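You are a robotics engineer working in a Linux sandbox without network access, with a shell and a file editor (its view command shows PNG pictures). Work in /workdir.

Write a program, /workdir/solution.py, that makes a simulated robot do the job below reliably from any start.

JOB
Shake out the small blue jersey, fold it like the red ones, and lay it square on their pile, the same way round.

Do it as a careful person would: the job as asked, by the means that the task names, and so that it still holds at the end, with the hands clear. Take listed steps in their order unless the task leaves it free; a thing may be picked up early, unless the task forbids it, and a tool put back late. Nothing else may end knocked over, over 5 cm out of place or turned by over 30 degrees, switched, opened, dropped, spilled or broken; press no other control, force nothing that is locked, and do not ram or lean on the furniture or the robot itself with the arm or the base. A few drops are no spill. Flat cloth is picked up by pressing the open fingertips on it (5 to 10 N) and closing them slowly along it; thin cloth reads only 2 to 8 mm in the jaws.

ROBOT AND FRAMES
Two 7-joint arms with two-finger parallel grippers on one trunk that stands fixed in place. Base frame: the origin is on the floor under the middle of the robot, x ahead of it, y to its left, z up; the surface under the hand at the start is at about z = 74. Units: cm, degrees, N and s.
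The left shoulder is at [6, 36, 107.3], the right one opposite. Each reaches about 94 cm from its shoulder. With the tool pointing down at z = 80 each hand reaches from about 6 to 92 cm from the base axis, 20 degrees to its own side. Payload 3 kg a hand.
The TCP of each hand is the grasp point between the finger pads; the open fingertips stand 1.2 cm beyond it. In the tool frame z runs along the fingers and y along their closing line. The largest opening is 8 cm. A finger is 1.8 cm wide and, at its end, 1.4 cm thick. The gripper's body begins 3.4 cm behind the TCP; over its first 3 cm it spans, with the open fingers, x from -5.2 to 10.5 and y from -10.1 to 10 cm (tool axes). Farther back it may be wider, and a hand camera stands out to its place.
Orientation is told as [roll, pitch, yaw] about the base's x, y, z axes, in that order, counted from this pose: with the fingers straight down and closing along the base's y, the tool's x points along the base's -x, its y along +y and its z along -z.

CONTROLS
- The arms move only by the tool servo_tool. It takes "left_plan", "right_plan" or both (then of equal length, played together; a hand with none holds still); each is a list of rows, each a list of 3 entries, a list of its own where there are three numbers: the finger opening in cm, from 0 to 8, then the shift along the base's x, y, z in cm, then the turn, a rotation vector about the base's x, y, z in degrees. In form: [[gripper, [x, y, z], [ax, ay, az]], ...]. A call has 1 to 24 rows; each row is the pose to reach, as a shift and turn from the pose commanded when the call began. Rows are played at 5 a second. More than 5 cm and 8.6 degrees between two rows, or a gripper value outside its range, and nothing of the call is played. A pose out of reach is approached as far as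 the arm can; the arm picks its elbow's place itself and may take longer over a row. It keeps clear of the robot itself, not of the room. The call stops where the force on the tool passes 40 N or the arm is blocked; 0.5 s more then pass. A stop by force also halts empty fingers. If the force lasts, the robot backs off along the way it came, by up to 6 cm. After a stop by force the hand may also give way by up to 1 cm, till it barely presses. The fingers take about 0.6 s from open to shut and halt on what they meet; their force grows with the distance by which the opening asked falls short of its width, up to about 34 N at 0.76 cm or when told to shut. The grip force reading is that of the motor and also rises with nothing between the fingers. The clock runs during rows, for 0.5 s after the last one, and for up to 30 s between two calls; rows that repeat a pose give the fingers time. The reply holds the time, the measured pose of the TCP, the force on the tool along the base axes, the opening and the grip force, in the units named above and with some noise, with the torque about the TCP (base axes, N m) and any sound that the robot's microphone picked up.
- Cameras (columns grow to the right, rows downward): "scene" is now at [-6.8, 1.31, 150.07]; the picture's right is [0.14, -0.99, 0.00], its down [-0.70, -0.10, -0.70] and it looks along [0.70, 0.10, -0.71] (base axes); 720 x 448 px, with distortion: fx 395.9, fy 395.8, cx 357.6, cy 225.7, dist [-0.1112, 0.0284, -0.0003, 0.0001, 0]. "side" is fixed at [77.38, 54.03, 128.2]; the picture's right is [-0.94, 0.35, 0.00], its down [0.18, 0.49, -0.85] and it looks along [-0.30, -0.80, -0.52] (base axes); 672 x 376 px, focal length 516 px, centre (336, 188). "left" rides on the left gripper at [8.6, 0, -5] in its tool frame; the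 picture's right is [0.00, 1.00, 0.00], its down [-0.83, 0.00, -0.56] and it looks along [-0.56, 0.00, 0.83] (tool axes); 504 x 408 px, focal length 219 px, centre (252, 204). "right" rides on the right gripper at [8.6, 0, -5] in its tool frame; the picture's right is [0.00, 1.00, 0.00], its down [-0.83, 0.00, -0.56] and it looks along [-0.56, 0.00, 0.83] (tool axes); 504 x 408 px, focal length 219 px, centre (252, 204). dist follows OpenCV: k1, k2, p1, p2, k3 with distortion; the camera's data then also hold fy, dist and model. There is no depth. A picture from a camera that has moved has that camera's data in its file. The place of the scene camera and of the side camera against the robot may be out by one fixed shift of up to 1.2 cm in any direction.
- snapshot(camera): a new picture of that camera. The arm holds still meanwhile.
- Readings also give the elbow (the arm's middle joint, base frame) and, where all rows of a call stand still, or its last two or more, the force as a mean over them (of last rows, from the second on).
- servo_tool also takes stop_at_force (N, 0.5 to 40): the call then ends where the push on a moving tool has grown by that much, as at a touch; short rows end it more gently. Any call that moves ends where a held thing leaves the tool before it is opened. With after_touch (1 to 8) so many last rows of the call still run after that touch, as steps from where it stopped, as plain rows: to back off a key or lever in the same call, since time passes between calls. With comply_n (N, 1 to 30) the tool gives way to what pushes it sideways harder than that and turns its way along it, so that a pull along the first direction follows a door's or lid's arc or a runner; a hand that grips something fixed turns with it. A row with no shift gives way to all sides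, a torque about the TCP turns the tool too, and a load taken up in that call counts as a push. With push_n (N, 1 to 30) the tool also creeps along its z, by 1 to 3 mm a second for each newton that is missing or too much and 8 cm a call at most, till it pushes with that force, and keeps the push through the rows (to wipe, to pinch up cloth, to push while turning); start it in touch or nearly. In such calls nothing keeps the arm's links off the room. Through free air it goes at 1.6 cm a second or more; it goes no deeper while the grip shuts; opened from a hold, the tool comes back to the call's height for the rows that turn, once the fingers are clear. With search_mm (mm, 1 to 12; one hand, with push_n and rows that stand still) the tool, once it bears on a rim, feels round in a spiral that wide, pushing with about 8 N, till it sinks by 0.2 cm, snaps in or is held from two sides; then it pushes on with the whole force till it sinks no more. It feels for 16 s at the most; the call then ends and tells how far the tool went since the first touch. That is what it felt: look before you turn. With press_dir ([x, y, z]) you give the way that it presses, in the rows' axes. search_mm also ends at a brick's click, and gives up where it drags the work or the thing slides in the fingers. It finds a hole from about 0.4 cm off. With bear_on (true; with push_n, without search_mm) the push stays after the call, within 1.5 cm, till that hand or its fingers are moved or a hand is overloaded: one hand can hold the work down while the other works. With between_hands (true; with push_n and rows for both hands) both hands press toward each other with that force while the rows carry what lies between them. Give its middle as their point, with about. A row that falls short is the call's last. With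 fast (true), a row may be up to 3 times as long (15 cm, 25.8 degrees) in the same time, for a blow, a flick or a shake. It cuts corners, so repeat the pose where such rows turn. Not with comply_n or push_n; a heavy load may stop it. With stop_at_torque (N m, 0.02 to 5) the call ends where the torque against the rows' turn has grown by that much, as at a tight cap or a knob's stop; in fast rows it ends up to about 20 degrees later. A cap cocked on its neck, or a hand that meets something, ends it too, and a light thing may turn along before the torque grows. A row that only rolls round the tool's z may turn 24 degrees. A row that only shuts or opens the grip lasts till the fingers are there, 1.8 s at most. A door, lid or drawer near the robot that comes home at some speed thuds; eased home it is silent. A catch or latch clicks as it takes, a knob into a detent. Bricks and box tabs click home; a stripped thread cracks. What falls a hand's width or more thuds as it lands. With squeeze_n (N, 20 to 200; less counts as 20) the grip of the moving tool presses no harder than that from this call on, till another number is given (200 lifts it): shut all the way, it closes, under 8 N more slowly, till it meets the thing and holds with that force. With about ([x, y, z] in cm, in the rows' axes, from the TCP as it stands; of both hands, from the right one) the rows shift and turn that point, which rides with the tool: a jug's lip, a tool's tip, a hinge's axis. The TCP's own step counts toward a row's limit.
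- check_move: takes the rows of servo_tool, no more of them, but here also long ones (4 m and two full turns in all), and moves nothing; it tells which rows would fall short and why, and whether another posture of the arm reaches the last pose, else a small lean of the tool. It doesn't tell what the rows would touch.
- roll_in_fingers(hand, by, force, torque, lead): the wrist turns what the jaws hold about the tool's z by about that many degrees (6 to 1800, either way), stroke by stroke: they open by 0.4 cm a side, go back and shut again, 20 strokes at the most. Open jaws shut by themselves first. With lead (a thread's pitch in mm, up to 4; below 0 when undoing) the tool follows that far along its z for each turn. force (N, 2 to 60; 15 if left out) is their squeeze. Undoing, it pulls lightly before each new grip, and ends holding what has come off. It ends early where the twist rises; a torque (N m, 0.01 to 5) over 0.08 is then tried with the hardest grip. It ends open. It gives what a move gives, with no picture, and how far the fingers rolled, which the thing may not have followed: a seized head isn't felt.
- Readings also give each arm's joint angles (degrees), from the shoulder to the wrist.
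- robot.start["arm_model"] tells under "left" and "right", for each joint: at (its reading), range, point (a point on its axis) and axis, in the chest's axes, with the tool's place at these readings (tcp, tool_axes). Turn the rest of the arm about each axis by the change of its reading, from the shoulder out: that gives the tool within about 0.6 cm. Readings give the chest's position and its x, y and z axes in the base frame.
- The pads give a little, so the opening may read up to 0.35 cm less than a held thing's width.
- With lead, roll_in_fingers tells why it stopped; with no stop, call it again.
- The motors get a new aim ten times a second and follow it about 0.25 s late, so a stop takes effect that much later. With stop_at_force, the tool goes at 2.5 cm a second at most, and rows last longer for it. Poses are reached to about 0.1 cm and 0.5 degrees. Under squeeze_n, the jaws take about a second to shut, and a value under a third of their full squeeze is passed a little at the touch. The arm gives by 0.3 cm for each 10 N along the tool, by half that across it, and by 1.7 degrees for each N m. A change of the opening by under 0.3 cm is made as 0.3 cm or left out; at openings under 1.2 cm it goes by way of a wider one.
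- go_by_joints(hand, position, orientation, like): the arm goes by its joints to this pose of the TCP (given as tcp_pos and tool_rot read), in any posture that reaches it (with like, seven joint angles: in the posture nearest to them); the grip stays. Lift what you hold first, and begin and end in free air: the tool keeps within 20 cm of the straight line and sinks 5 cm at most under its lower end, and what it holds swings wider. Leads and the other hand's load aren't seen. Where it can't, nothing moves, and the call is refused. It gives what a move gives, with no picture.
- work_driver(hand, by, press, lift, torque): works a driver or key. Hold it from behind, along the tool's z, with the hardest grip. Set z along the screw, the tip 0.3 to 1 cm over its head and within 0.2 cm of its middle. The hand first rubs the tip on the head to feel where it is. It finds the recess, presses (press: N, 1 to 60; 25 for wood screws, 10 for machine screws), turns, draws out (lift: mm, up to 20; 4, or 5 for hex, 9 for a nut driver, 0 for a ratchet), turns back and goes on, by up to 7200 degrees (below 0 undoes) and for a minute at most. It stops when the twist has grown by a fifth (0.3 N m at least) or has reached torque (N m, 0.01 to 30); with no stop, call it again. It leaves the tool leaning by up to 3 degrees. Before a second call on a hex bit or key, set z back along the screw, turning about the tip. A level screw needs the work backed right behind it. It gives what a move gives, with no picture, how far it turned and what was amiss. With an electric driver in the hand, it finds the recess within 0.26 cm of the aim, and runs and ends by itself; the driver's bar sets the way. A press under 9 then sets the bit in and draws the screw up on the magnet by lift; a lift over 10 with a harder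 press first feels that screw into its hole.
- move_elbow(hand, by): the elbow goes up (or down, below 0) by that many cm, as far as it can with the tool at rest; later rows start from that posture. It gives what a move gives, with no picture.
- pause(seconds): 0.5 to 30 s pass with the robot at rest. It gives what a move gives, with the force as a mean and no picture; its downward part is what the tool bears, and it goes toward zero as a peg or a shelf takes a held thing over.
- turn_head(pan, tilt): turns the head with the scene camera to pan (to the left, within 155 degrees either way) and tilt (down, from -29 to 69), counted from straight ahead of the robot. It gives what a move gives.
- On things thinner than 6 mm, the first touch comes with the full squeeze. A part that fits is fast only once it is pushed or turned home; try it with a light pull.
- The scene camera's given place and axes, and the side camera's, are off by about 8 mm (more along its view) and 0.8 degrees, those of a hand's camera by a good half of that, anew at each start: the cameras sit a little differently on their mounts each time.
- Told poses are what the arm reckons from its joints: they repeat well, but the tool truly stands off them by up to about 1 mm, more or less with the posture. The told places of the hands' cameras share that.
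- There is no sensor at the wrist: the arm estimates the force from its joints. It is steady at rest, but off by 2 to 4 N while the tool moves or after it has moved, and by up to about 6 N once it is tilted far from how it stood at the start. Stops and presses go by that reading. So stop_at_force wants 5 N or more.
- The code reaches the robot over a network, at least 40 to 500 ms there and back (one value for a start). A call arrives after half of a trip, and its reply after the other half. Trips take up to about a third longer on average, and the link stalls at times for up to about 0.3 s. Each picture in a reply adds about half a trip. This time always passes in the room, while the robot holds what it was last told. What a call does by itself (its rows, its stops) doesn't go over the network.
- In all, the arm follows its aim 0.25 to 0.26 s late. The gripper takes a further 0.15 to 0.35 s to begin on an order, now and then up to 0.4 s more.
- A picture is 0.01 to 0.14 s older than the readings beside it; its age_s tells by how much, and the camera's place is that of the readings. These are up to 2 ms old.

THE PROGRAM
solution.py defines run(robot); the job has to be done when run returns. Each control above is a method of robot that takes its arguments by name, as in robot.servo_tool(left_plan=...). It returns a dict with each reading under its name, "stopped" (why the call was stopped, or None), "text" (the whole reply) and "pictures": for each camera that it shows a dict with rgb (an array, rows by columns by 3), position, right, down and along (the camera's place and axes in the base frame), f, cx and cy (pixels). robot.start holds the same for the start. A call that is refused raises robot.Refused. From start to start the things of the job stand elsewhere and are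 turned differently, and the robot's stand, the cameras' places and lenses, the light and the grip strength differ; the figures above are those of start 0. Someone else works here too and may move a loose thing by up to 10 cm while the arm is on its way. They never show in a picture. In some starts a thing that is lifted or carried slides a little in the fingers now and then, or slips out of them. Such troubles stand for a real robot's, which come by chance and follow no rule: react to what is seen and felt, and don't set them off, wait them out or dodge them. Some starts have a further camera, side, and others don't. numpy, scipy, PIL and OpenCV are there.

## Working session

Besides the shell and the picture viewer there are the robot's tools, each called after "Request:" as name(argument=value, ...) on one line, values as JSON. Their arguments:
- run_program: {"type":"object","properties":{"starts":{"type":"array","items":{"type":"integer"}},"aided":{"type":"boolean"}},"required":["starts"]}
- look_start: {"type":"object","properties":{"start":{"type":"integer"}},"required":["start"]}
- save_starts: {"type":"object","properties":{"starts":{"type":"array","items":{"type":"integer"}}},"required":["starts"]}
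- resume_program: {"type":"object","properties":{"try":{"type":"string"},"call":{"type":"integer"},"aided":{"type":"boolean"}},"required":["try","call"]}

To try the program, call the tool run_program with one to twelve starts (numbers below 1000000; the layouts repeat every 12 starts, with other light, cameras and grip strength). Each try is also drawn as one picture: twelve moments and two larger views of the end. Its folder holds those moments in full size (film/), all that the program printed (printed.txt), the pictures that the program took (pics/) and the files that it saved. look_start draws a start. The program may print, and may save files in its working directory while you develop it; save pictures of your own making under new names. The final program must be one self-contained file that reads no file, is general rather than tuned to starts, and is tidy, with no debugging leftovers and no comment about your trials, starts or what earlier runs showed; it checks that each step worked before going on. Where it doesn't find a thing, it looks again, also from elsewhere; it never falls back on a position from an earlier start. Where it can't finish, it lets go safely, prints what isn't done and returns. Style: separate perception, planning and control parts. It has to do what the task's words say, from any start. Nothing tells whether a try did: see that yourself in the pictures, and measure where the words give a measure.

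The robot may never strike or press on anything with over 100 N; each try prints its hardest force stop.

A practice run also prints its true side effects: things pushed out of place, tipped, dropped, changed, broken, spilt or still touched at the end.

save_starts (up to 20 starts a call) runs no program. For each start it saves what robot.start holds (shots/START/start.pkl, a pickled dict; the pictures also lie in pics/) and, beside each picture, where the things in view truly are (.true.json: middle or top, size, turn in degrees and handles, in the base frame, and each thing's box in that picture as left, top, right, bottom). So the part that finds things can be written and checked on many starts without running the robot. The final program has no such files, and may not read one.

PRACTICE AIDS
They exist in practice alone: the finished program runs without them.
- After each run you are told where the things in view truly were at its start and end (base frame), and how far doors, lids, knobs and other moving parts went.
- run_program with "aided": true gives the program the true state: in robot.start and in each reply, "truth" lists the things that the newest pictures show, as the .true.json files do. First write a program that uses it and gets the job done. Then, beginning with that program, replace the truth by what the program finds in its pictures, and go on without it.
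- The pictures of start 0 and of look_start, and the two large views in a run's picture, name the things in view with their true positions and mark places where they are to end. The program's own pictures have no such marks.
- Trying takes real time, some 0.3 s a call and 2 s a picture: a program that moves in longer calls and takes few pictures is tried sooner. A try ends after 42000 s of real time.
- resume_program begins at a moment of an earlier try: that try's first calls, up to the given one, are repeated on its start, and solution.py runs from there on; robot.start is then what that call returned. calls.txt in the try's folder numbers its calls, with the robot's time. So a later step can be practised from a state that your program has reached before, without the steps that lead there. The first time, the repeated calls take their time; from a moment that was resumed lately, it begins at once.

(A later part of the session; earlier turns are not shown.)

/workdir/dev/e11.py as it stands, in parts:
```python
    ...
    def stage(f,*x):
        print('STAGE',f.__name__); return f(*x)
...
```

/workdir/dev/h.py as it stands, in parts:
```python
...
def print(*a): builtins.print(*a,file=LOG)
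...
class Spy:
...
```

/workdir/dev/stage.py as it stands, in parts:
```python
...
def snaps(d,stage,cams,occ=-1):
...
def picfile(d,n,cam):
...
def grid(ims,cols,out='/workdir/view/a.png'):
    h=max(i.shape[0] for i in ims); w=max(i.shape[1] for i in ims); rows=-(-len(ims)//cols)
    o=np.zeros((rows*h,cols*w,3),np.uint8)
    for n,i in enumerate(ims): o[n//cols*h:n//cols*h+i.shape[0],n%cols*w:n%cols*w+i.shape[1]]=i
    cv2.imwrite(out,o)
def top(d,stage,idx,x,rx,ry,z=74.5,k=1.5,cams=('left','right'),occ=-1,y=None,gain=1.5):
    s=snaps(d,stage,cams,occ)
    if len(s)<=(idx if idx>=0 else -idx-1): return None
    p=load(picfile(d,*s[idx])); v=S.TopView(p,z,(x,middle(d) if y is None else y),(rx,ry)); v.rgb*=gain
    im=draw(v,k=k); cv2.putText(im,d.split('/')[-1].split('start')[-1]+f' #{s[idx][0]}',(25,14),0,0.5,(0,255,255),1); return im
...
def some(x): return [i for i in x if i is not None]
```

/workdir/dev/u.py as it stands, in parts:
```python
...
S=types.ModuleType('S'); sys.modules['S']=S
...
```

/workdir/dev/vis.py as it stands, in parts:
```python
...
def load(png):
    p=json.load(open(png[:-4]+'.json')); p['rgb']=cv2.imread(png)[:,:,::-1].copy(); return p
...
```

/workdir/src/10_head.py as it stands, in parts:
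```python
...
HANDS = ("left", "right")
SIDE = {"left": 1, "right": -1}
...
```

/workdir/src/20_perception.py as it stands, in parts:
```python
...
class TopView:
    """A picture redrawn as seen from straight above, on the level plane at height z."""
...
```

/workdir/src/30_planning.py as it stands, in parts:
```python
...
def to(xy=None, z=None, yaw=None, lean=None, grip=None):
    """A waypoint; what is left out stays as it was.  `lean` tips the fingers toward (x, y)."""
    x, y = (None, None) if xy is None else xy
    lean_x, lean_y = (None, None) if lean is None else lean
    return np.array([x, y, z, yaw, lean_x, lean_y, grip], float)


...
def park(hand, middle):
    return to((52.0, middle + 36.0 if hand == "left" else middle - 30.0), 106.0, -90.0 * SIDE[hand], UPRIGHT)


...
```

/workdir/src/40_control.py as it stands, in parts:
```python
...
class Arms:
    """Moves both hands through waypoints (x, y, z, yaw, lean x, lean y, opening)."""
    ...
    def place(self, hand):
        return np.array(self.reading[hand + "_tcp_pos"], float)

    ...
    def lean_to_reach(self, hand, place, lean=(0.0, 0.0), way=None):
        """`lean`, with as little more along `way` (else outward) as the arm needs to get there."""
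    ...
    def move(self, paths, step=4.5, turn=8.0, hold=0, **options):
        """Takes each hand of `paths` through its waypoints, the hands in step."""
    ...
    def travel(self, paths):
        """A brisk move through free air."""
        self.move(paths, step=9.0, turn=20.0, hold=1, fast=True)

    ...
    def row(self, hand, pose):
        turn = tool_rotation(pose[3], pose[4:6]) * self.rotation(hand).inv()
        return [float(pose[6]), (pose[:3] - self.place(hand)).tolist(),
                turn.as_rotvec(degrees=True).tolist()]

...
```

View /workdir/view/a.png

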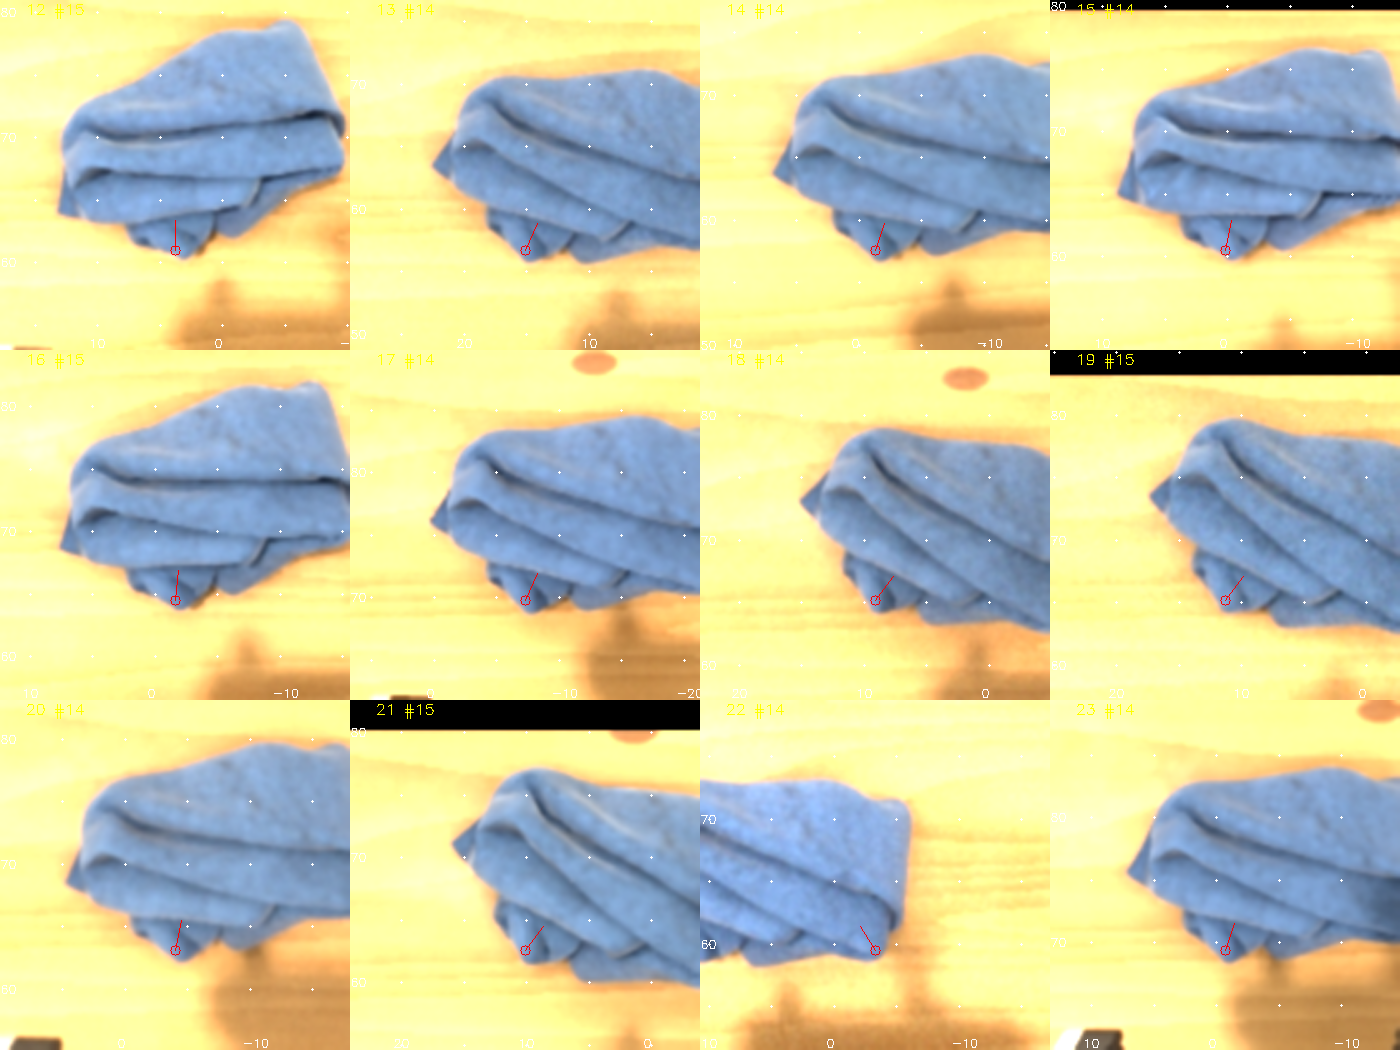

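View /workdir/view/b.png

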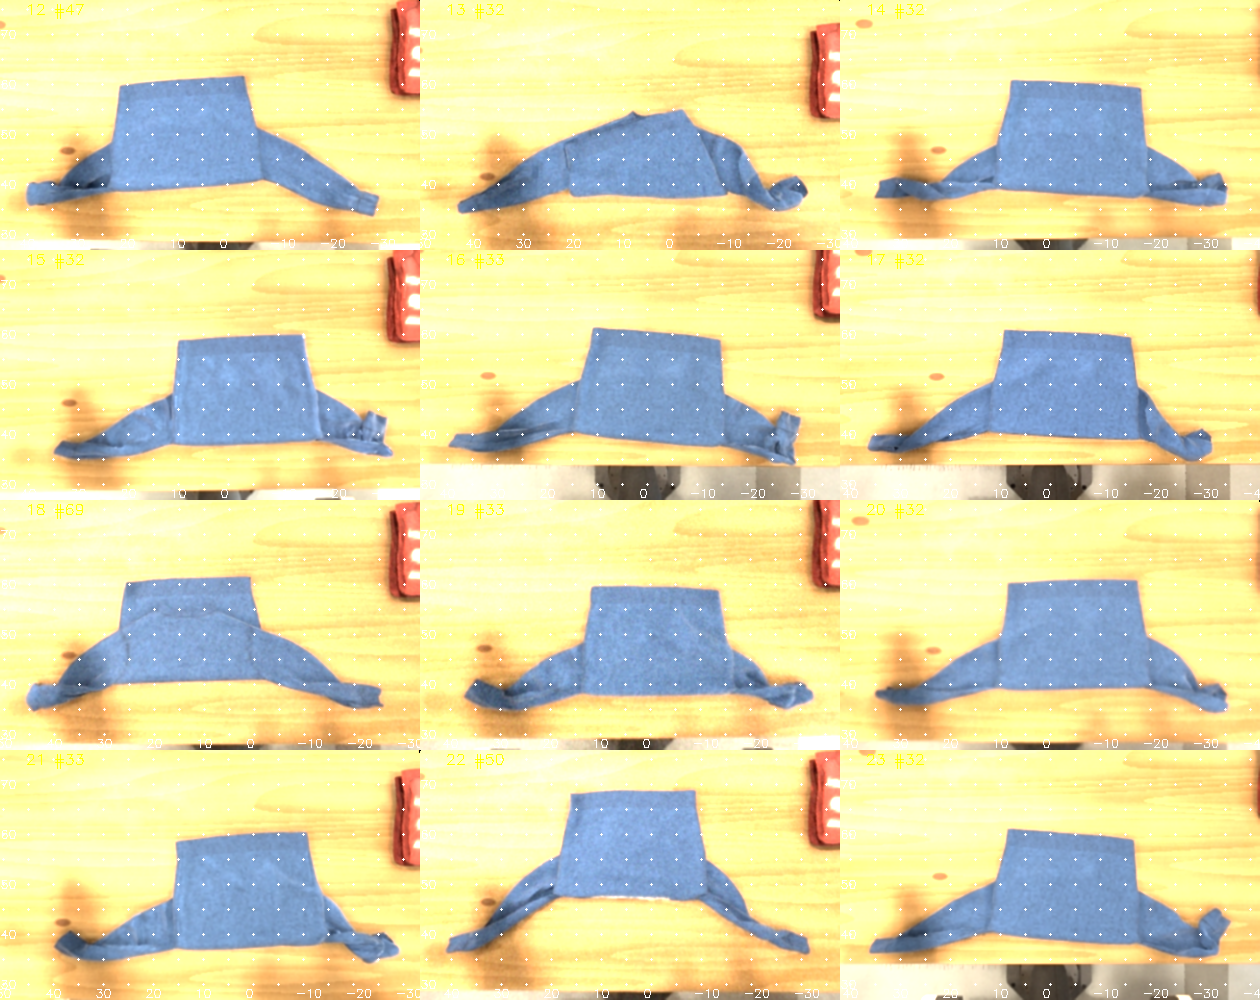

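```bash
cd /workdir; cat dev/mk2.sh; cat dev/mock.py; cat dev/u.py; cat > dev/e12.py <<'E'
def run(robot):
    a=Arms(robot)
    a.travel({h:[park(h,0.0)] for h in HANDS})
    for x in (49,66,78):
        for lean in (10,15,20,25):
            a.travel({h:[to((x,SIDE[h]*8.0),97,-90*SIDE[h],(0,-SIDE[h]*lean),3.2)] for h in HANDS})
            res=[]
            for half in (6.0,5.6,5.2,4.8,4.4,4.0):
                try:
                    plans={h+'_plan':[a.row(h,np.array([x,SIDE[h]*half,97,-90*SIDE[h],*a.lean_to_reach(h,np.array([x,SIDE[h]*half,97]),(0,-SIDE[h]*lean)),3.2]))] for h in HANDS}
                    t=robot.check_move(**plans)['text']
                except Exception as e: t=repr(e)
                res.append((half,t[:160]))
            print(x,lean,*res,sep='\n   ')
E
dev/mk2.sh dev/e12.py; cp -r src keep/src014
```

```text
#!/bin/bash
# builds solution.py from src/ plus the harness and an experiment
cd /workdir; cat src/[0-9]*.py dev/h.py "$@" > solution.py; python3 -m py_compile solution.py
"""kinematic dry run: cloth is a polygon chosen by the calling method"""
import sys,pickle,inspect,os,numpy as np,cv2
from scipy.spatial.transform import Rotation as R
os.makedirs('/tmp/mock',exist_ok=True); os.chdir('/tmp/mock')
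if os.path.exists('log.txt'): os.remove('log.txt')
import types; M=types.ModuleType('M'); sys.modules['M']=M
exec(compile(open('/workdir/solution.py').read(),'solution.py','exec'),M.__dict__)
PILE={0:(67.5,-40.6),1:(62.5,-35.6),2:(67.5,-50.6),3:(67.5,-40.6),4:(72.5,-40.6),5:(72.5,-50.6),6:(67.5,-35.6),7:(67.5,-40.6),8:(67.5,-50.6),9:(62.5,-35.6),10:(67.5,-40.6),11:(72.5,-50.6)}
def rect(c,a,b): return [(c[0]-a,c[1]-b),(c[0]+a,c[1]-b),(c[0]+a,c[1]+b),(c[0]-a,c[1]+b)]
class Robot:
    class Refused(Exception): pass
    def __init__(s,k):
        s.start=pickle.load(open(f'/workdir/shots/{k}/start.pkl','rb')); s.st=dict(s.start); s.t=0; s.k=k; s.n=0
        s.scene=pickle.load(open('/workdir/shots/0/start.pkl','rb'))['pictures']['scene']; s.pile=np.array(PILE[k%12])
    def reply(s,stopped=None):
        s.t+=0.85; r=dict(s.st); r.update(time=s.t,stopped=stopped,pictures={}); return r
    def job(s):
        names=[];j=None
        for f in inspect.stack(0):
            names.append(f.function)
            if isinstance(f.frame.f_locals.get('self'),M.Job): j=f.frame.f_locals['self']
        return names,j
    def servo_tool(s,fast=False,stop_at_force=None,**k):
        stop=None
        for h in ('left','right'):
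            pl=k.get(h+'_plan')
            if not pl: continue
            assert len(pl)<=24
            p0=np.array(s.st[h+'_tcp_pos']); r0=R.from_euler('xyz',s.st[h+'_tool_rot'],degrees=True); a=np.zeros(3); b=R.identity(); n=0
            for g,d,t in pl:
                n+=1; assert 0<=g<=8
                t=R.from_rotvec(t,degrees=True)
                assert np.linalg.norm(d-a)<=(15 if fast else 5),('step',d,a); assert np.degrees((t*b.inv()).magnitude())<=(25.8 if fast else 8.6),('turn',np.degrees((t*b.inv()).magnitude()))
                a=np.array(d); b=t
                if stop_at_force and (p0+a)[2]<75.6: stop='touch'; break
                assert (p0+a)[2]>74.8,('low',p0+a)
            s.st[h+'_tcp_pos']=list(p0+a); s.st[h+'_tool_rot']=list((b*r0).as_euler('xyz',degrees=True)); s.st[h+'_gripper_width']=max(g,.5)
        s.t+=n*.2; return s.reply(stop)
    def turn_head(s,**k): s.t+=1; return s.reply()
    def pause(s,seconds): s.t+=seconds; return s.reply()
    def snapshot(s,camera):
        names,j=s.job(); s.t+=.5
        if camera in('scene','side'): pic=dict(s.scene); pic.pop('dist',0)
        else:
            r=R.from_euler('xyz',s.st[camera+'_tool_rot'],degrees=True).as_matrix()@np.diag([-1,1,-1])
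            pic=dict(position=np.array(s.st[camera+'_tcp_pos'])+r@[8.6,0,-5],right=r@[0,1,0],down=r@[-.83,0,-.56],along=r@[-.56,0,.83],f=219,cx=252,cy=204,rgb=np.zeros((408,504,3)))
        im=np.zeros(pic['rgb'].shape,np.uint8); im[:]=(90,90,90)
        def poly(p,z,c):
            p=np.array(p,float); p=np.concatenate([np.linspace(p[i],p[(i+1)%len(p)],20) for i in range(len(p))])
            u,v,ok=M.project(pic,np.c_[p,np.full(len(p),z)]); ok.any() and cv2.fillPoly(im,[(np.c_[u,v][ok]*16).astype(np.int32)],c,cv2.LINE_AA,4)
        m=j.middle if j else 0; P0=np.array(PILE[s.k%12]); poly(rect(P0+(-2,41),35,60),74,(140,103,62))
        pile=j.pile.centre if j and j.pile is not None and j.home is not None else P0
        poly(rect(pile,8.8,8.8),78.6,(150,40,35)); poly(rect(pile,2,3),78.6,(200,190,180))
        has=lambda *n:any(x in names for x in n); B=(50,70,110); x=44
        if j and getattr(j,'edge',None): x=max(j.near+5-M.P.get('lift',3),j.edge+9)+3.5 if hasattr(M,'P') else max(j.near+2,j.edge+9)+3.5
        xp=x+26-(7 if getattr(M,'P',{}).get('way')=='purse' else 0)
        sym=lambda pts:[(x+u,m+v) for u,v in pts]+[(x+u,m-v) for u,v in pts[::-1]]
        if has('draw_onto_pile','set_down'): s.n=1
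        if has('lift_onto_pile') and not has('see_packet'): pass
        elif has('trail'):
            h=[h for h in('left','right') if s.st[h+'_gripper_width']<1][0]; y=s.st[h+'_tcp_pos'][1]; poly(rect((52,y-np.sign(y-m)*12),2.5,10),74.4,B)
        elif has('take_cuffs','survey','first_hold'): poly([(62,-8),(78,-6),(72,12),(60,6),(61,2),(59.5,0),(61.5,-2)],74.4,B)
        elif has('lay_flat'): poly(rect((49,m),11,12.5),74.4,B)
        elif has('see_flat') or (names[names.index('see_jersey')+1] in ('run','fold') if has('see_jersey') else False): poly(sym([(0,5.5),(4.5,14),(-8,20),(-6,24.5),(13,17),(15,14),(36,12.5)]),74.4,B)
        elif has('fold_sleeves','see_strip','fold_in_half','fold_sleeve'): poly(sym([(0,5.5),(2,9),(28,9),(36,11)]),74.4,B)
        elif s.n or (j and j.home is not None and np.linalg.norm(pile-P0)<3 and not has('fetch_pile')): poly(rect(pile,9,9),80.5,B); poly(rect(pile,2,3),80.5,(200,190,180))
        else: poly(rect((xp,m),9,9),75,B); poly(rect((xp,m),2,3),75,(200,190,180))
        pic['rgb']=im; return dict(pictures={camera:pic})
P0_=dict(getattr(M,'P',{}))
for k in map(int,sys.argv[1:]):
    if P0_: M.P.clear(); M.P.update(P0_)
    r=Robot(k); old=r.servo_tool
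    def st(**kw):
        if 'set_down' in r.job()[0]: r.n=1
        return old(**kw)
    r.servo_tool=st; M.run(r); print(k,'t',round(r.t))
import sys,os,glob,json,importlib.util,types
import numpy as np, cv2
sys.path.insert(0,'/workdir/dev')
from vis import load
from sheet import sheet
S=types.ModuleType('S'); sys.modules['S']=S
exec(compile(''.join(open(f).read() for f in sorted(glob.glob('/workdir/src/[0-9]*.py'))),'S','exec'),S.__dict__)
np.set_printoptions(precision=1,suppress=True,linewidth=200)
def draw(v,mask=None,pts=(),lines=(),k=2,grid=5):
    im=np.clip(v.rgb*1.35,0,255).astype(np.uint8)[::-1,::-1,::-1]; im=cv2.resize(im,None,fx=k,fy=k,interpolation=cv2.INTER_CUBIC)
    x1,y1=v.xy[-1,-1]
    px=lambda p:(int(round(((y1-p[1])/v.CELL+.5)*k)),int(round(((x1-p[0])/v.CELL+.5)*k)))
    if mask is not None:
        m=cv2.resize(mask[::-1,::-1].astype(np.uint8),None,fx=k,fy=k,interpolation=cv2.INTER_NEAREST)
        cv2.drawContours(im,cv2.findContours(m,cv2.RETR_LIST,cv2.CHAIN_APPROX_NONE)[0],-1,(0,255,0),1)
    x0,y0=v.xy[0,0]
    if grid:
        for gx in range(int(np.ceil(x0/grid))*grid,int(x1)+1,grid):
            for gy in range(int(np.ceil(y0/grid))*grid,int(y1)+1,grid): cv2.circle(im,px((gx,gy)),1,(255,255,255),-1)
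            if gx%10==0: cv2.putText(im,str(gx),(0,px((gx,0))[1]+4),0,0.4,(255,255,255),1)
        for gy in range(int(np.ceil(y0/10))*10,int(y1)+1,10): cv2.putText(im,str(gy),(px((0,gy))[0]-8,im.shape[0]-3),0,0.4,(255,255,255),1)
    for i,p in enumerate(pts): cv2.circle(im,px(p),4,[(0,0,255),(0,255,255),(255,0,255),(255,255,0)][i%4],1+(i==0))
    for a,b in lines: cv2.line(im,px(a),px(b),(0,255,255),1)
    return im
def boxlines(b):
    c=[b.at(sx*b.size[0]/2,sy*b.size[1]/2) for sx,sy in((1,1),(1,-1),(-1,-1),(-1,1))]; return [(c[i],c[(i+1)%4]) for i in range(4)]
```

Request:
run_program(starts=[0], aided=true)

```text
start 0: the program crashed; ended at 6 s after 8 calls; force stops 0; side effects: none; picture: runs/015_start0/film.png
truly, at the start (base frame, cm): small blue jersey middle [69.5, 1.0, 76.2], its own corners (two of the hem, then the upper outer ends) [[63.6, -0.8, 74.2], [62.0, 4.6, 74.2], [71.2, 4.2, 75.4], [76.9, 1.1, 75.7]], the middle of its top edge [68.2, 13.1, 74.2], 20% lying open; folded red jersey middle [67.5, -40.6, 77.8], turned -89.0 degrees; folded red jersey middle [67.0, -41.0, 75.3], turned -91.0 degrees
truly, at the end (base frame, cm): small blue jersey middle [69.5, 1.0, 76.2], its own corners (two of the hem, then the upper outer ends) [[63.6, -0.8, 74.2], [62.0, 4.6, 74.2], [71.2, 4.2, 75.4], [76.9, 1.1, 75.7]], the middle of its top edge [68.2, 13.1, 74.2], 20% lying open; folded red jersey middle [67.5, -40.6, 77.8], turned -89.0 degrees; folded red jersey middle [67.0, -41.0, 75.3], turned -91.0 degrees
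Traceback (most recent call last):
  File "solution.py", line 960, in run
    print(x,lean,*res,sep='\n   ')
    ~~~~~^^^^^^^^^^^^^^^^^^^^^^^^^
TypeError: print() got an unexpected keyword argument 'sep'
```

```bash
cd /workdir; sed -i "s/print(x,lean,\*res,sep='\\\\n   ')/[print(x,lean,r) for r in res]/" dev/e12.py; tail -2 dev/e12.py; dev/mk2.sh dev/e12.py
```

```text
                res.append((half,t[:160]))
            [print(x,lean,r) for r in res]
```

Request:
run_program(starts=[0], aided=true)

```text
start 0: the program ran to its end; ended at 43 s after 85 calls; force stops 0; side effects: none; picture: runs/016_start0/film.png
truly, at the start (base frame, cm): small blue jersey middle [69.5, 1.0, 76.2], its own corners (two of the hem, then the upper outer ends) [[63.6, -0.8, 74.2], [62.0, 4.6, 74.2], [71.2, 4.2, 75.4], [76.9, 1.1, 75.7]], the middle of its top edge [68.2, 13.1, 74.2], 20% lying open; folded red jersey middle [67.5, -40.6, 77.8], turned -89.0 degrees; folded red jersey middle [67.0, -41.0, 75.3], turned -91.0 degrees
truly, at the end (base frame, cm): small blue jersey middle [69.5, 1.0, 76.2], its own corners (two of the hem, then the upper outer ends) [[63.6, -0.8, 74.2], [62.0, 4.6, 74.2], [71.2, 4.2, 75.4], [76.9, 1.1, 75.7]], the middle of its top edge [68.2, 13.1, 74.2], 20% lying open; folded red jersey middle [67.5, -40.6, 77.8], turned -89.0 degrees; folded red jersey middle [67.0, -41.0, 75.3], turned -91.0 degrees
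```

```bash
cd /workdir; grep -v "^  #" runs/016_start0/log.txt | cut -c1-150; python3 - <<'E'
import pickle
s=pickle.load(open('/workdir/shots/0/start.pkl','rb')); print([k for k in s]); print(s['arm_model']['left'])
E
```

```text
49 10 (6.0, 'every row is in reach')
49 10 (5.6, 'every row is in reach')
49 10 (5.2, 'every row is in reach')
49 10 (4.8, 'every row is in reach')
49 10 (4.4, 'every row is in reach')
49 10 (4.0, 'every row is in reach')
49 15 (6.0, 'every row is in reach')
49 15 (5.6, 'every row is in reach')
49 15 (5.2, 'every row is in reach')
49 15 (4.8, 'every row is in reach')
49 15 (4.4, 'every row is in reach')
49 15 (4.0, 'every row is in reach')
49 20 (6.0, 'every row is in reach')
49 20 (5.6, 'every row is in reach')
49 20 (5.2, 'every row is in reach')
49 20 (4.8, 'every row is in reach')
49 20 (4.4, 'every row is in reach')
49 20 (4.0, 'every row is in reach')
49 25 (6.0, 'every row is in reach')
49 25 (5.6, 'every row is in reach')
49 25 (5.2, 'every row is in reach')
49 25 (4.8, 'every row is in reach')
49 25 (4.4, 'every row is in reach')
49 25 (4.0, 'every row is in reach')
66 10 (6.0, 'every row is in reach')
66 10 (5.6, 'every row is in reach')
66 10 (5.2, 'every row is in reach')
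66 10 (4.8, 'every row is in reach')
66 10 (4.4, 'every row is in reach')
66 10 (4.0, 'every row is in reach')
66 15 (6.0, 'every row is in reach')
66 15 (5.6, 'every row is in reach')
66 15 (5.2, 'every row is in reach')
66 15 (4.8, 'every row is in reach')
66 15 (4.4, 'every row is in reach')
66 15 (4.0, 'every row is in reach')
66 20 (6.0, 'every row is in reach')
66 20 (5.6, 'every row is in reach')
66 20 (5.2, 'every row is in reach')
66 20 (4.8, 'every row is in reach')
66 20 (4.4, 'every row is in reach')
66 20 (4.0, 'every row is in reach')
66 25 (6.0, 'every row is in reach')
66 25 (5.6, 'every row is in reach')
66 25 (5.2, 'every row is in reach')
66 25 (4.8, 'every row is in reach')
66 25 (4.4, 'every row is in reach')
66 25 (4.0, 'every row is in reach')
78 10 (6.0, 'every row is in reach')
78 10 (5.6, 'every row is in reach')
78 10 (5.2, 'every row is in reach')
78 10 (4.8, 'every row is in reach')
78 10 (4.4, 'every row is in reach')
78 10 (4.0, 'every row is in reach')
78 15 (6.0, 'every row is in reach')
78 15 (5.6, 'every row is in reach')
78 15 (5.2, 'every row is in reach')
78 15 (4.8, 'every row is in reach')
78 15 (4.4, 'every row is in reach')
78 15 (4.0, 'every row is in reach')
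78 20 (6.0, 'every row is in reach')
78 20 (5.6, 'every row is in reach')
78 20 (5.2, 'every row is in reach')
78 20 (4.8, 'every row is in reach')
78 20 (4.4, 'every row is in reach')
78 20 (4.0, 'every row is in reach')
78 25 (6.0, 'every row is in reach')
78 25 (5.6, 'every row is in reach')
78 25 (5.2, 'every row is in reach')
78 25 (4.8, 'every row is in reach')
78 25 (4.4, 'every row is in reach')
78 25 (4.0, 'every row is in reach')
['stopped', 'text', 'time', 'left_tcp_pos', 'left_tool_rot', 'left_contact_force', 'left_wrist_torque', 'left_gripper_width', 'left_gripper_force', 'left_joint angles', 'left_elbow', 'right_tcp_pos', 'right_tool_rot', 'right_contact_force', 'right_wrist_torque', 'right_gripper_width', 'right_gripper_force', 'right_joint angles', 'right_elbow', 'chest position', 'chest axes', 'head pan, tilt', 'pictures', 'arm_model']
{'at': [16.4, -10.6, 5.26, 129.23, 1.11, 61.42, 21.05], 'range': [[-164.0, 164.0], [-99.0, 99.0], [-164.0, 164.0], [6.0, 174.0], [-164.0, 164.0], [-33.0, 179.0], [-209.0, 119.0]], 'point': [[6.0, 36.0, 0.0], [6.0, 36.0, 0.0], [0.43, 37.64, 31.06], [7.96, 34.64, 32.57], [43.04, 20.97, 21.38], [43.04, 20.97, 21.38], [51.24, 17.82, 10.67]], 'axis': [[0.0, 0.0, -1.0], [0.2823, 0.9593, 0.0], [0.1764, -0.0519, -0.9829], [0.3675, 0.9299, 0.0168], [-0.8189, 0.3149, 0.4799], [0.3589, 0.9334, -0.0001], [0.0016, -0.0005, 1.0]], 'slides': [False, False, False, False, False, False, False], 'tcp': [51.22, 17.83, 0.67], 'tool_axes': [[-1.0, -0.0003, 0.0016], [-0.0003, 1.0, 0.0005], [-0.0016, 0.0005, -1.0]]}
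```

```bash
cd /workdir; cat > dev/e12.py <<'E'
def run(robot):
    robot=Spy(robot); a=Arms(robot)
    a.travel({h:[park(h,0.0)] for h in HANDS})
    for x in (49,78):
        for lean in (5,10,15,20,25):
            try:
                a.travel({h:[to((x,SIDE[h]*8.0),95,-90*SIDE[h],(0,-SIDE[h]*lean),3.2)] for h in HANDS})
                a.move({h:[to((x,SIDE[h]*6.4),lean=(0,-SIDE[h]*lean))] for h in HANDS},step=0.4,stop_at_force=6)
                a.move({h:[to((x,SIDE[h]*3.0),lean=(0,-SIDE[h]*lean))] for h in HANDS},step=0.15,stop_at_force=6)
            except Setback as e: print('  ',e)
            print('RES',x,lean,a.place('left'),a.place('right'),a.reading['text'][:300].replace('\n',' | '))
            a.move({h:[to((x,SIDE[h]*8.0))] for h in HANDS},step=1)
E
dev/mk2.sh dev/e12.py
```

```text
(no output)
```

Request:
run_program(starts=[0], aided=true)

```text
start 0: the program ran to its end; ended at 107 s after 41 calls; force stops 0; side effects: none; picture: runs/017_start0/film.png
truly, at the start (base frame, cm): small blue jersey middle [69.5, 1.0, 76.2], its own corners (two of the hem, then the upper outer ends) [[63.6, -0.8, 74.2], [62.0, 4.6, 74.2], [71.2, 4.2, 75.4], [76.9, 1.1, 75.7]], the middle of its top edge [68.2, 13.1, 74.2], 20% lying open; folded red jersey middle [67.5, -40.6, 77.8], turned -89.0 degrees; folded red jersey middle [67.0, -41.0, 75.3], turned -91.0 degrees
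truly, at the end (base frame, cm): small blue jersey middle [69.5, 1.0, 76.2], its own corners (two of the hem, then the upper outer ends) [[63.6, -0.8, 74.2], [62.0, 4.6, 74.2], [71.2, 4.2, 75.4], [76.9, 1.1, 75.7]], the middle of its top edge [68.2, 13.1, 74.2], 20% lying open; folded red jersey middle [67.5, -40.6, 77.8], turned -89.0 degrees; folded red jersey middle [67.0, -41.0, 75.3], turned -91.0 degrees
```

```bash
cd /workdir; grep -v "^  #" runs/017_start0/log.txt | cut -c1-330; grep "^  #" runs/017_start0/log.txt | sed -n 2,9p | cut -c1-260
```

```text
RES 49 5 [49.1  4.8 95. ] [49.  -4.8 95. ] time: 10.9 | left_tcp_pos: [49.06, 4.77, 95.02] | left_tool_rot: [0.0, -5.5, -89.9] | left_contact_force: [2.5, 0.9, -0.2] | left_wrist_torque: [-0.07, 0.12, -0.02] | left_gripper_width: 3.19 | left_gripper_force: 0.1 | left_joint angles: [-27.0, 12.0, 62.2, 131.8, -9.5, 39.8, -48.4] | 
RES 49 10 [49.   4.3 95. ] [49.1 -4.3 95. ] time: 19.8 | left_tcp_pos: [49.02, 4.32, 94.99] | left_tool_rot: [0.2, -10.0, -90.0] | left_contact_force: [0.4, 2.2, -0.9] | left_wrist_torque: [-0.13, 0.08, 0.01] | left_gripper_width: 3.19 | left_gripper_force: 0.0 | left_joint angles: [-28.4, 11.4, 63.2, 133.6, -3.4, 35.4, -53.5] |
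RES 49 15 [49.   3.9 95. ] [49.  -3.8 95. ] time: 29.2 | left_tcp_pos: [48.97, 3.85, 95.02] | left_tool_rot: [-0.3, -14.9, -89.9] | left_contact_force: [-1.1, 1.4, 1.0] | left_wrist_torque: [-0.22, -0.04, 0.09] | left_gripper_width: 3.19 | left_gripper_force: 0.1 | left_joint angles: [-29.6, 11.3, 64.2, 134.9, 4.5, 32.2, -60.2] 
RES 49 20 [49.1  3.3 95. ] [49.1 -3.2 95. ] time: 40.1 | left_tcp_pos: [49.14, 3.32, 95.01] | left_tool_rot: [-0.1, -20.5, -89.9] | left_contact_force: [0.6, -0.2, 0.1] | left_wrist_torque: [0.13, 0.01, 0.05] | left_gripper_width: 3.19 | left_gripper_force: 0.0 | left_joint angles: [-30.6, 11.9, 65.2, 136.0, 13.5, 28.3, -68.2] |
RES 49 25 [49.  3. 95.] [49. -3. 95.] time: 50.6 | left_tcp_pos: [48.99, 2.95, 95.02] | left_tool_rot: [-0.5, -25.1, -89.9] | left_contact_force: [0.4, -0.3, 0.0] | left_wrist_torque: [-0.05, 0.08, 0.13] | left_gripper_width: 3.19 | left_gripper_force: 0.1 | left_joint angles: [-31.8, 12.2, 66.7, 136.8, 22.7, 26.4, -76.3] | left
RES 78 5 [78.   4.7 95.1] [78.1 -4.7 95. ] time: 64.3 | left_tcp_pos: [78.03, 4.69, 95.08] | left_tool_rot: [0.2, -5.1, -90.3] | left_contact_force: [1.3, -1.0, 0.7] | left_wrist_torque: [0.12, -0.04, 0.0] | left_gripper_width: 3.19 | left_gripper_force: 0.1 | left_joint angles: [-9.3, 79.8, 84.8, 52.9, -75.1, 88.4, -46.9] | lef
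RES 78 10 [78.1  4.3 95. ] [78.1 -4.2 95.1] time: 73.5 | left_tcp_pos: [78.09, 4.28, 95.05] | left_tool_rot: [-0.1, -10.3, -90.0] | left_contact_force: [-0.4, 0.7, -0.4] | left_wrist_torque: [-0.02, 0.05, 0.08] | left_gripper_width: 3.19 | left_gripper_force: 0.1 | left_joint angles: [-11.9, 80.1, 84.7, 55.7, -71.3, 84.2, -46.8]
RES 78 15 [78.1  3.8 95. ] [78.  -3.7 94.9] time: 83.4 | left_tcp_pos: [78.1, 3.78, 95.05] | left_tool_rot: [-0.2, -15.4, -90.0] | left_contact_force: [0.7, 1.5, 0.6] | left_wrist_torque: [-0.12, -0.03, 0.11] | left_gripper_width: 3.19 | left_gripper_force: 0.1 | left_joint angles: [-14.3, 81.6, 86.1, 58.3, -69.5, 80.7, -47.0] |
RES 78 20 [78.1  3.3 95. ] [78.  -3.3 95. ] time: 94.3 | left_tcp_pos: [78.07, 3.3, 94.95] | left_tool_rot: [0.0, -20.2, -90.1] | left_contact_force: [0.7, 0.9, 1.4] | left_wrist_torque: [-0.22, 0.0, 0.0] | left_gripper_width: 3.19 | left_gripper_force: 0.0 | left_joint angles: [-16.6, 83.0, 87.0, 61.1, -67.8, 76.8, -47.3] | lef
RES 78 25 [78.  3. 95.] [78. -3. 95.] time: 104.7 | left_tcp_pos: [78.05, 2.99, 94.99] | left_tool_rot: [0.2, -24.9, -89.9] | left_contact_force: [-0.2, -0.2, -1.0] | left_wrist_torque: [-0.12, 0.06, 0.15] | left_gripper_width: 3.19 | left_gripper_force: 0.0 | left_joint angles: [-18.9, 84.4, 87.7, 63.9, -66.0, 72.9, -47.6] | le
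  #2 t=3.8 r=5 n=5 L [49.   7.9 95. ] [  0.  -5. -90.] F[1.5 0.  0.9] w3.19 g0.1 R [48.9 -8.  94.9] [-0. -5. 90.] F[-1.1  0.8  1. ] w3.16 g0.1 
  #3 t=5.6 r=8 n=5 L [49.   6.4 95. ] [ -0.  -5. -90.] F[ 1.2 -0.5  0.3] w3.19 g0.1 R [49.  -6.4 95. ] [-0. -5. 90.] F[-1.4 -0.3  0.1] w3.16 g0.1 
  #4 t=10.9 r=16 n=23 L [49.1  4.8 95. ] [  0.  -6. -90.] F[ 2.5  0.9 -0.2] w3.19 g0.1 R [49.  -4.8 95. ] [-0. -5. 90.] F[-1.1 -2.   1.3] w3.16 g0.0 stopped in row 14 (left hand): the force on the tool changed by as much as was asked (hand on the other arm); t
  #5 t=12.5 r=19 n=4 L [49.  8. 95.] [  0.  -5. -90.] F[ 0.2 -1.4  0.3] w3.19 g0.1 R [49. -8. 95.] [-0. -5. 90.] F[ 0.5  0.7 -0.9] w3.16 g0.1 
  #6 t=13.8 r=20 n=2 L [49.  8. 95.] [ -0. -10. -90.] F[ 1.2 -1.5  0.1] w3.19 g0.0 R [49. -8. 95.] [  0. -10.  90.] F[ 0.9  1.2 -0.5] w3.16 g0.1 
  #7 t=15.7 r=23 n=5 L [49.   6.4 95. ] [  0. -10. -90.] F[1.2 0.4 0.7] w3.19 g0.0 R [49.  -6.4 95. ] [  0. -10.  90.] F[ 1.4 -0.1  0.2] w3.16 g0.0 
  #8 t=19.8 r=29 n=23 L [49.   4.3 95. ] [  0. -10. -90.] F[ 0.4  2.2 -0.9] w3.19 g0.0 R [49.1 -4.3 95. ] [ -0. -10.  90.] F[ 1.  -0.4  0.4] w3.16 g0.0 stopped in row 17 (left hand): the force on the tool changed by as much as was asked (hand on the other arm)
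  #9 t=21.5 r=32 n=4 L [49.   8.1 95. ] [  0. -10. -90.] F[-0.2 -1.1  0.5] w3.19 g0.1 R [48.9 -8.  95. ] [ -0. -10.  90.] F[0.8 1.7 1.1] w3.16 g0.0 
```

```bash
cd /workdir
cat > /tmp/s.py <<'E'
exec(open('/workdir/dev/stage.py').read())
ims=[]
PILE={0:(67.5,-40.6),1:(62.5,-35.6),2:(67.5,-50.6),3:(67.5,-40.6),4:(72.5,-40.6),5:(72.5,-50.6),6:(67.5,-35.6),7:(67.5,-40.6),8:(67.5,-50.6),9:(62.5,-35.6),10:(67.5,-40.6),11:(72.5,-50.6)}
for k in range(12,24):
    d=f'/workdir/keep/014/{k}'; c=np.array(PILE[k%12])
    s=snaps(d,'survey',('right',)); ps=[load(picfile(d,*q)) for q in s]
    def height(pictures,xy,hs,reach):
        like=[np.corrcoef([S.TopView(p,z,xy,reach).rgb[...,1].ravel() for p in pictures])[0,1] for z in hs]; return round(hs[np.nanargmax(like)],1),round(np.nanmax(like),2)
    print(k,len(ps),height(ps[:2],c,np.arange(74,85,.2),(6,6)),height(ps[:2],c+(0,22),np.arange(70,80,.2),(8,6)),height(ps[:2],c+(-18,10),np.arange(70,80,.2),(5,8)))
    ims.append(top(d,'survey',2,c[0],12,12,z=79,k=3,cams=('right',),gain=2.0,y=c[1]))
grid(some(ims),4)
E
python3 /tmp/s.py
```

```text
12 4 (np.float64(78.6), np.float64(0.94)) (np.float64(74.4), np.float64(0.98)) (np.float64(70.0), np.float64(0.48))
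13 4 (np.float64(78.4), np.float64(0.95)) (np.float64(73.8), np.float64(0.98)) (np.float64(70.0), np.float64(0.21))
14 4 (np.float64(78.4), np.float64(0.91)) (np.float64(73.6), np.float64(0.99)) (np.float64(71.4), np.float64(0.61))
15 4 (np.float64(77.8), np.float64(0.93)) (np.float64(73.2), np.float64(0.99)) (np.float64(73.2), np.float64(0.99))
16 4 (np.float64(78.8), np.float64(0.94)) (np.float64(74.0), np.float64(1.0)) (np.float64(73.2), np.float64(0.87))
17 4 (np.float64(78.2), np.float64(0.94)) (np.float64(73.4), np.float64(1.0)) (np.float64(70.0), np.float64(0.57))
18 4 (np.float64(78.4), np.float64(0.96)) (np.float64(73.6), np.float64(0.99)) (np.float64(74.2), np.float64(0.95))
19 4 (np.float64(79.0), np.float64(0.9)) (np.float64(74.6), np.float64(0.96)) (np.float64(73.2), np.float64(0.88))
20 4 (np.float64(79.2), np.float64(0.94)) (np.float64(75.2), np.float64(0.98)) (np.float64(71.2), np.float64(0.75))
21 4 (np.float64(79.6), np.float64(0.9)) (np.float64(75.2), np.float64(0.99)) (np.float64(74.0), np.float64(0.7))
22 4 (np.float64(78.2), np.float64(0.95)) (np.float64(73.8), np.float64(0.98)) (np.float64(72.2), np.float64(0.73))
23 4 (np.float64(77.8), np.float64(0.94)) (np.float64(73.2), np.float64(0.99)) (np.float64(70.0), np.float64(0.04))
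```

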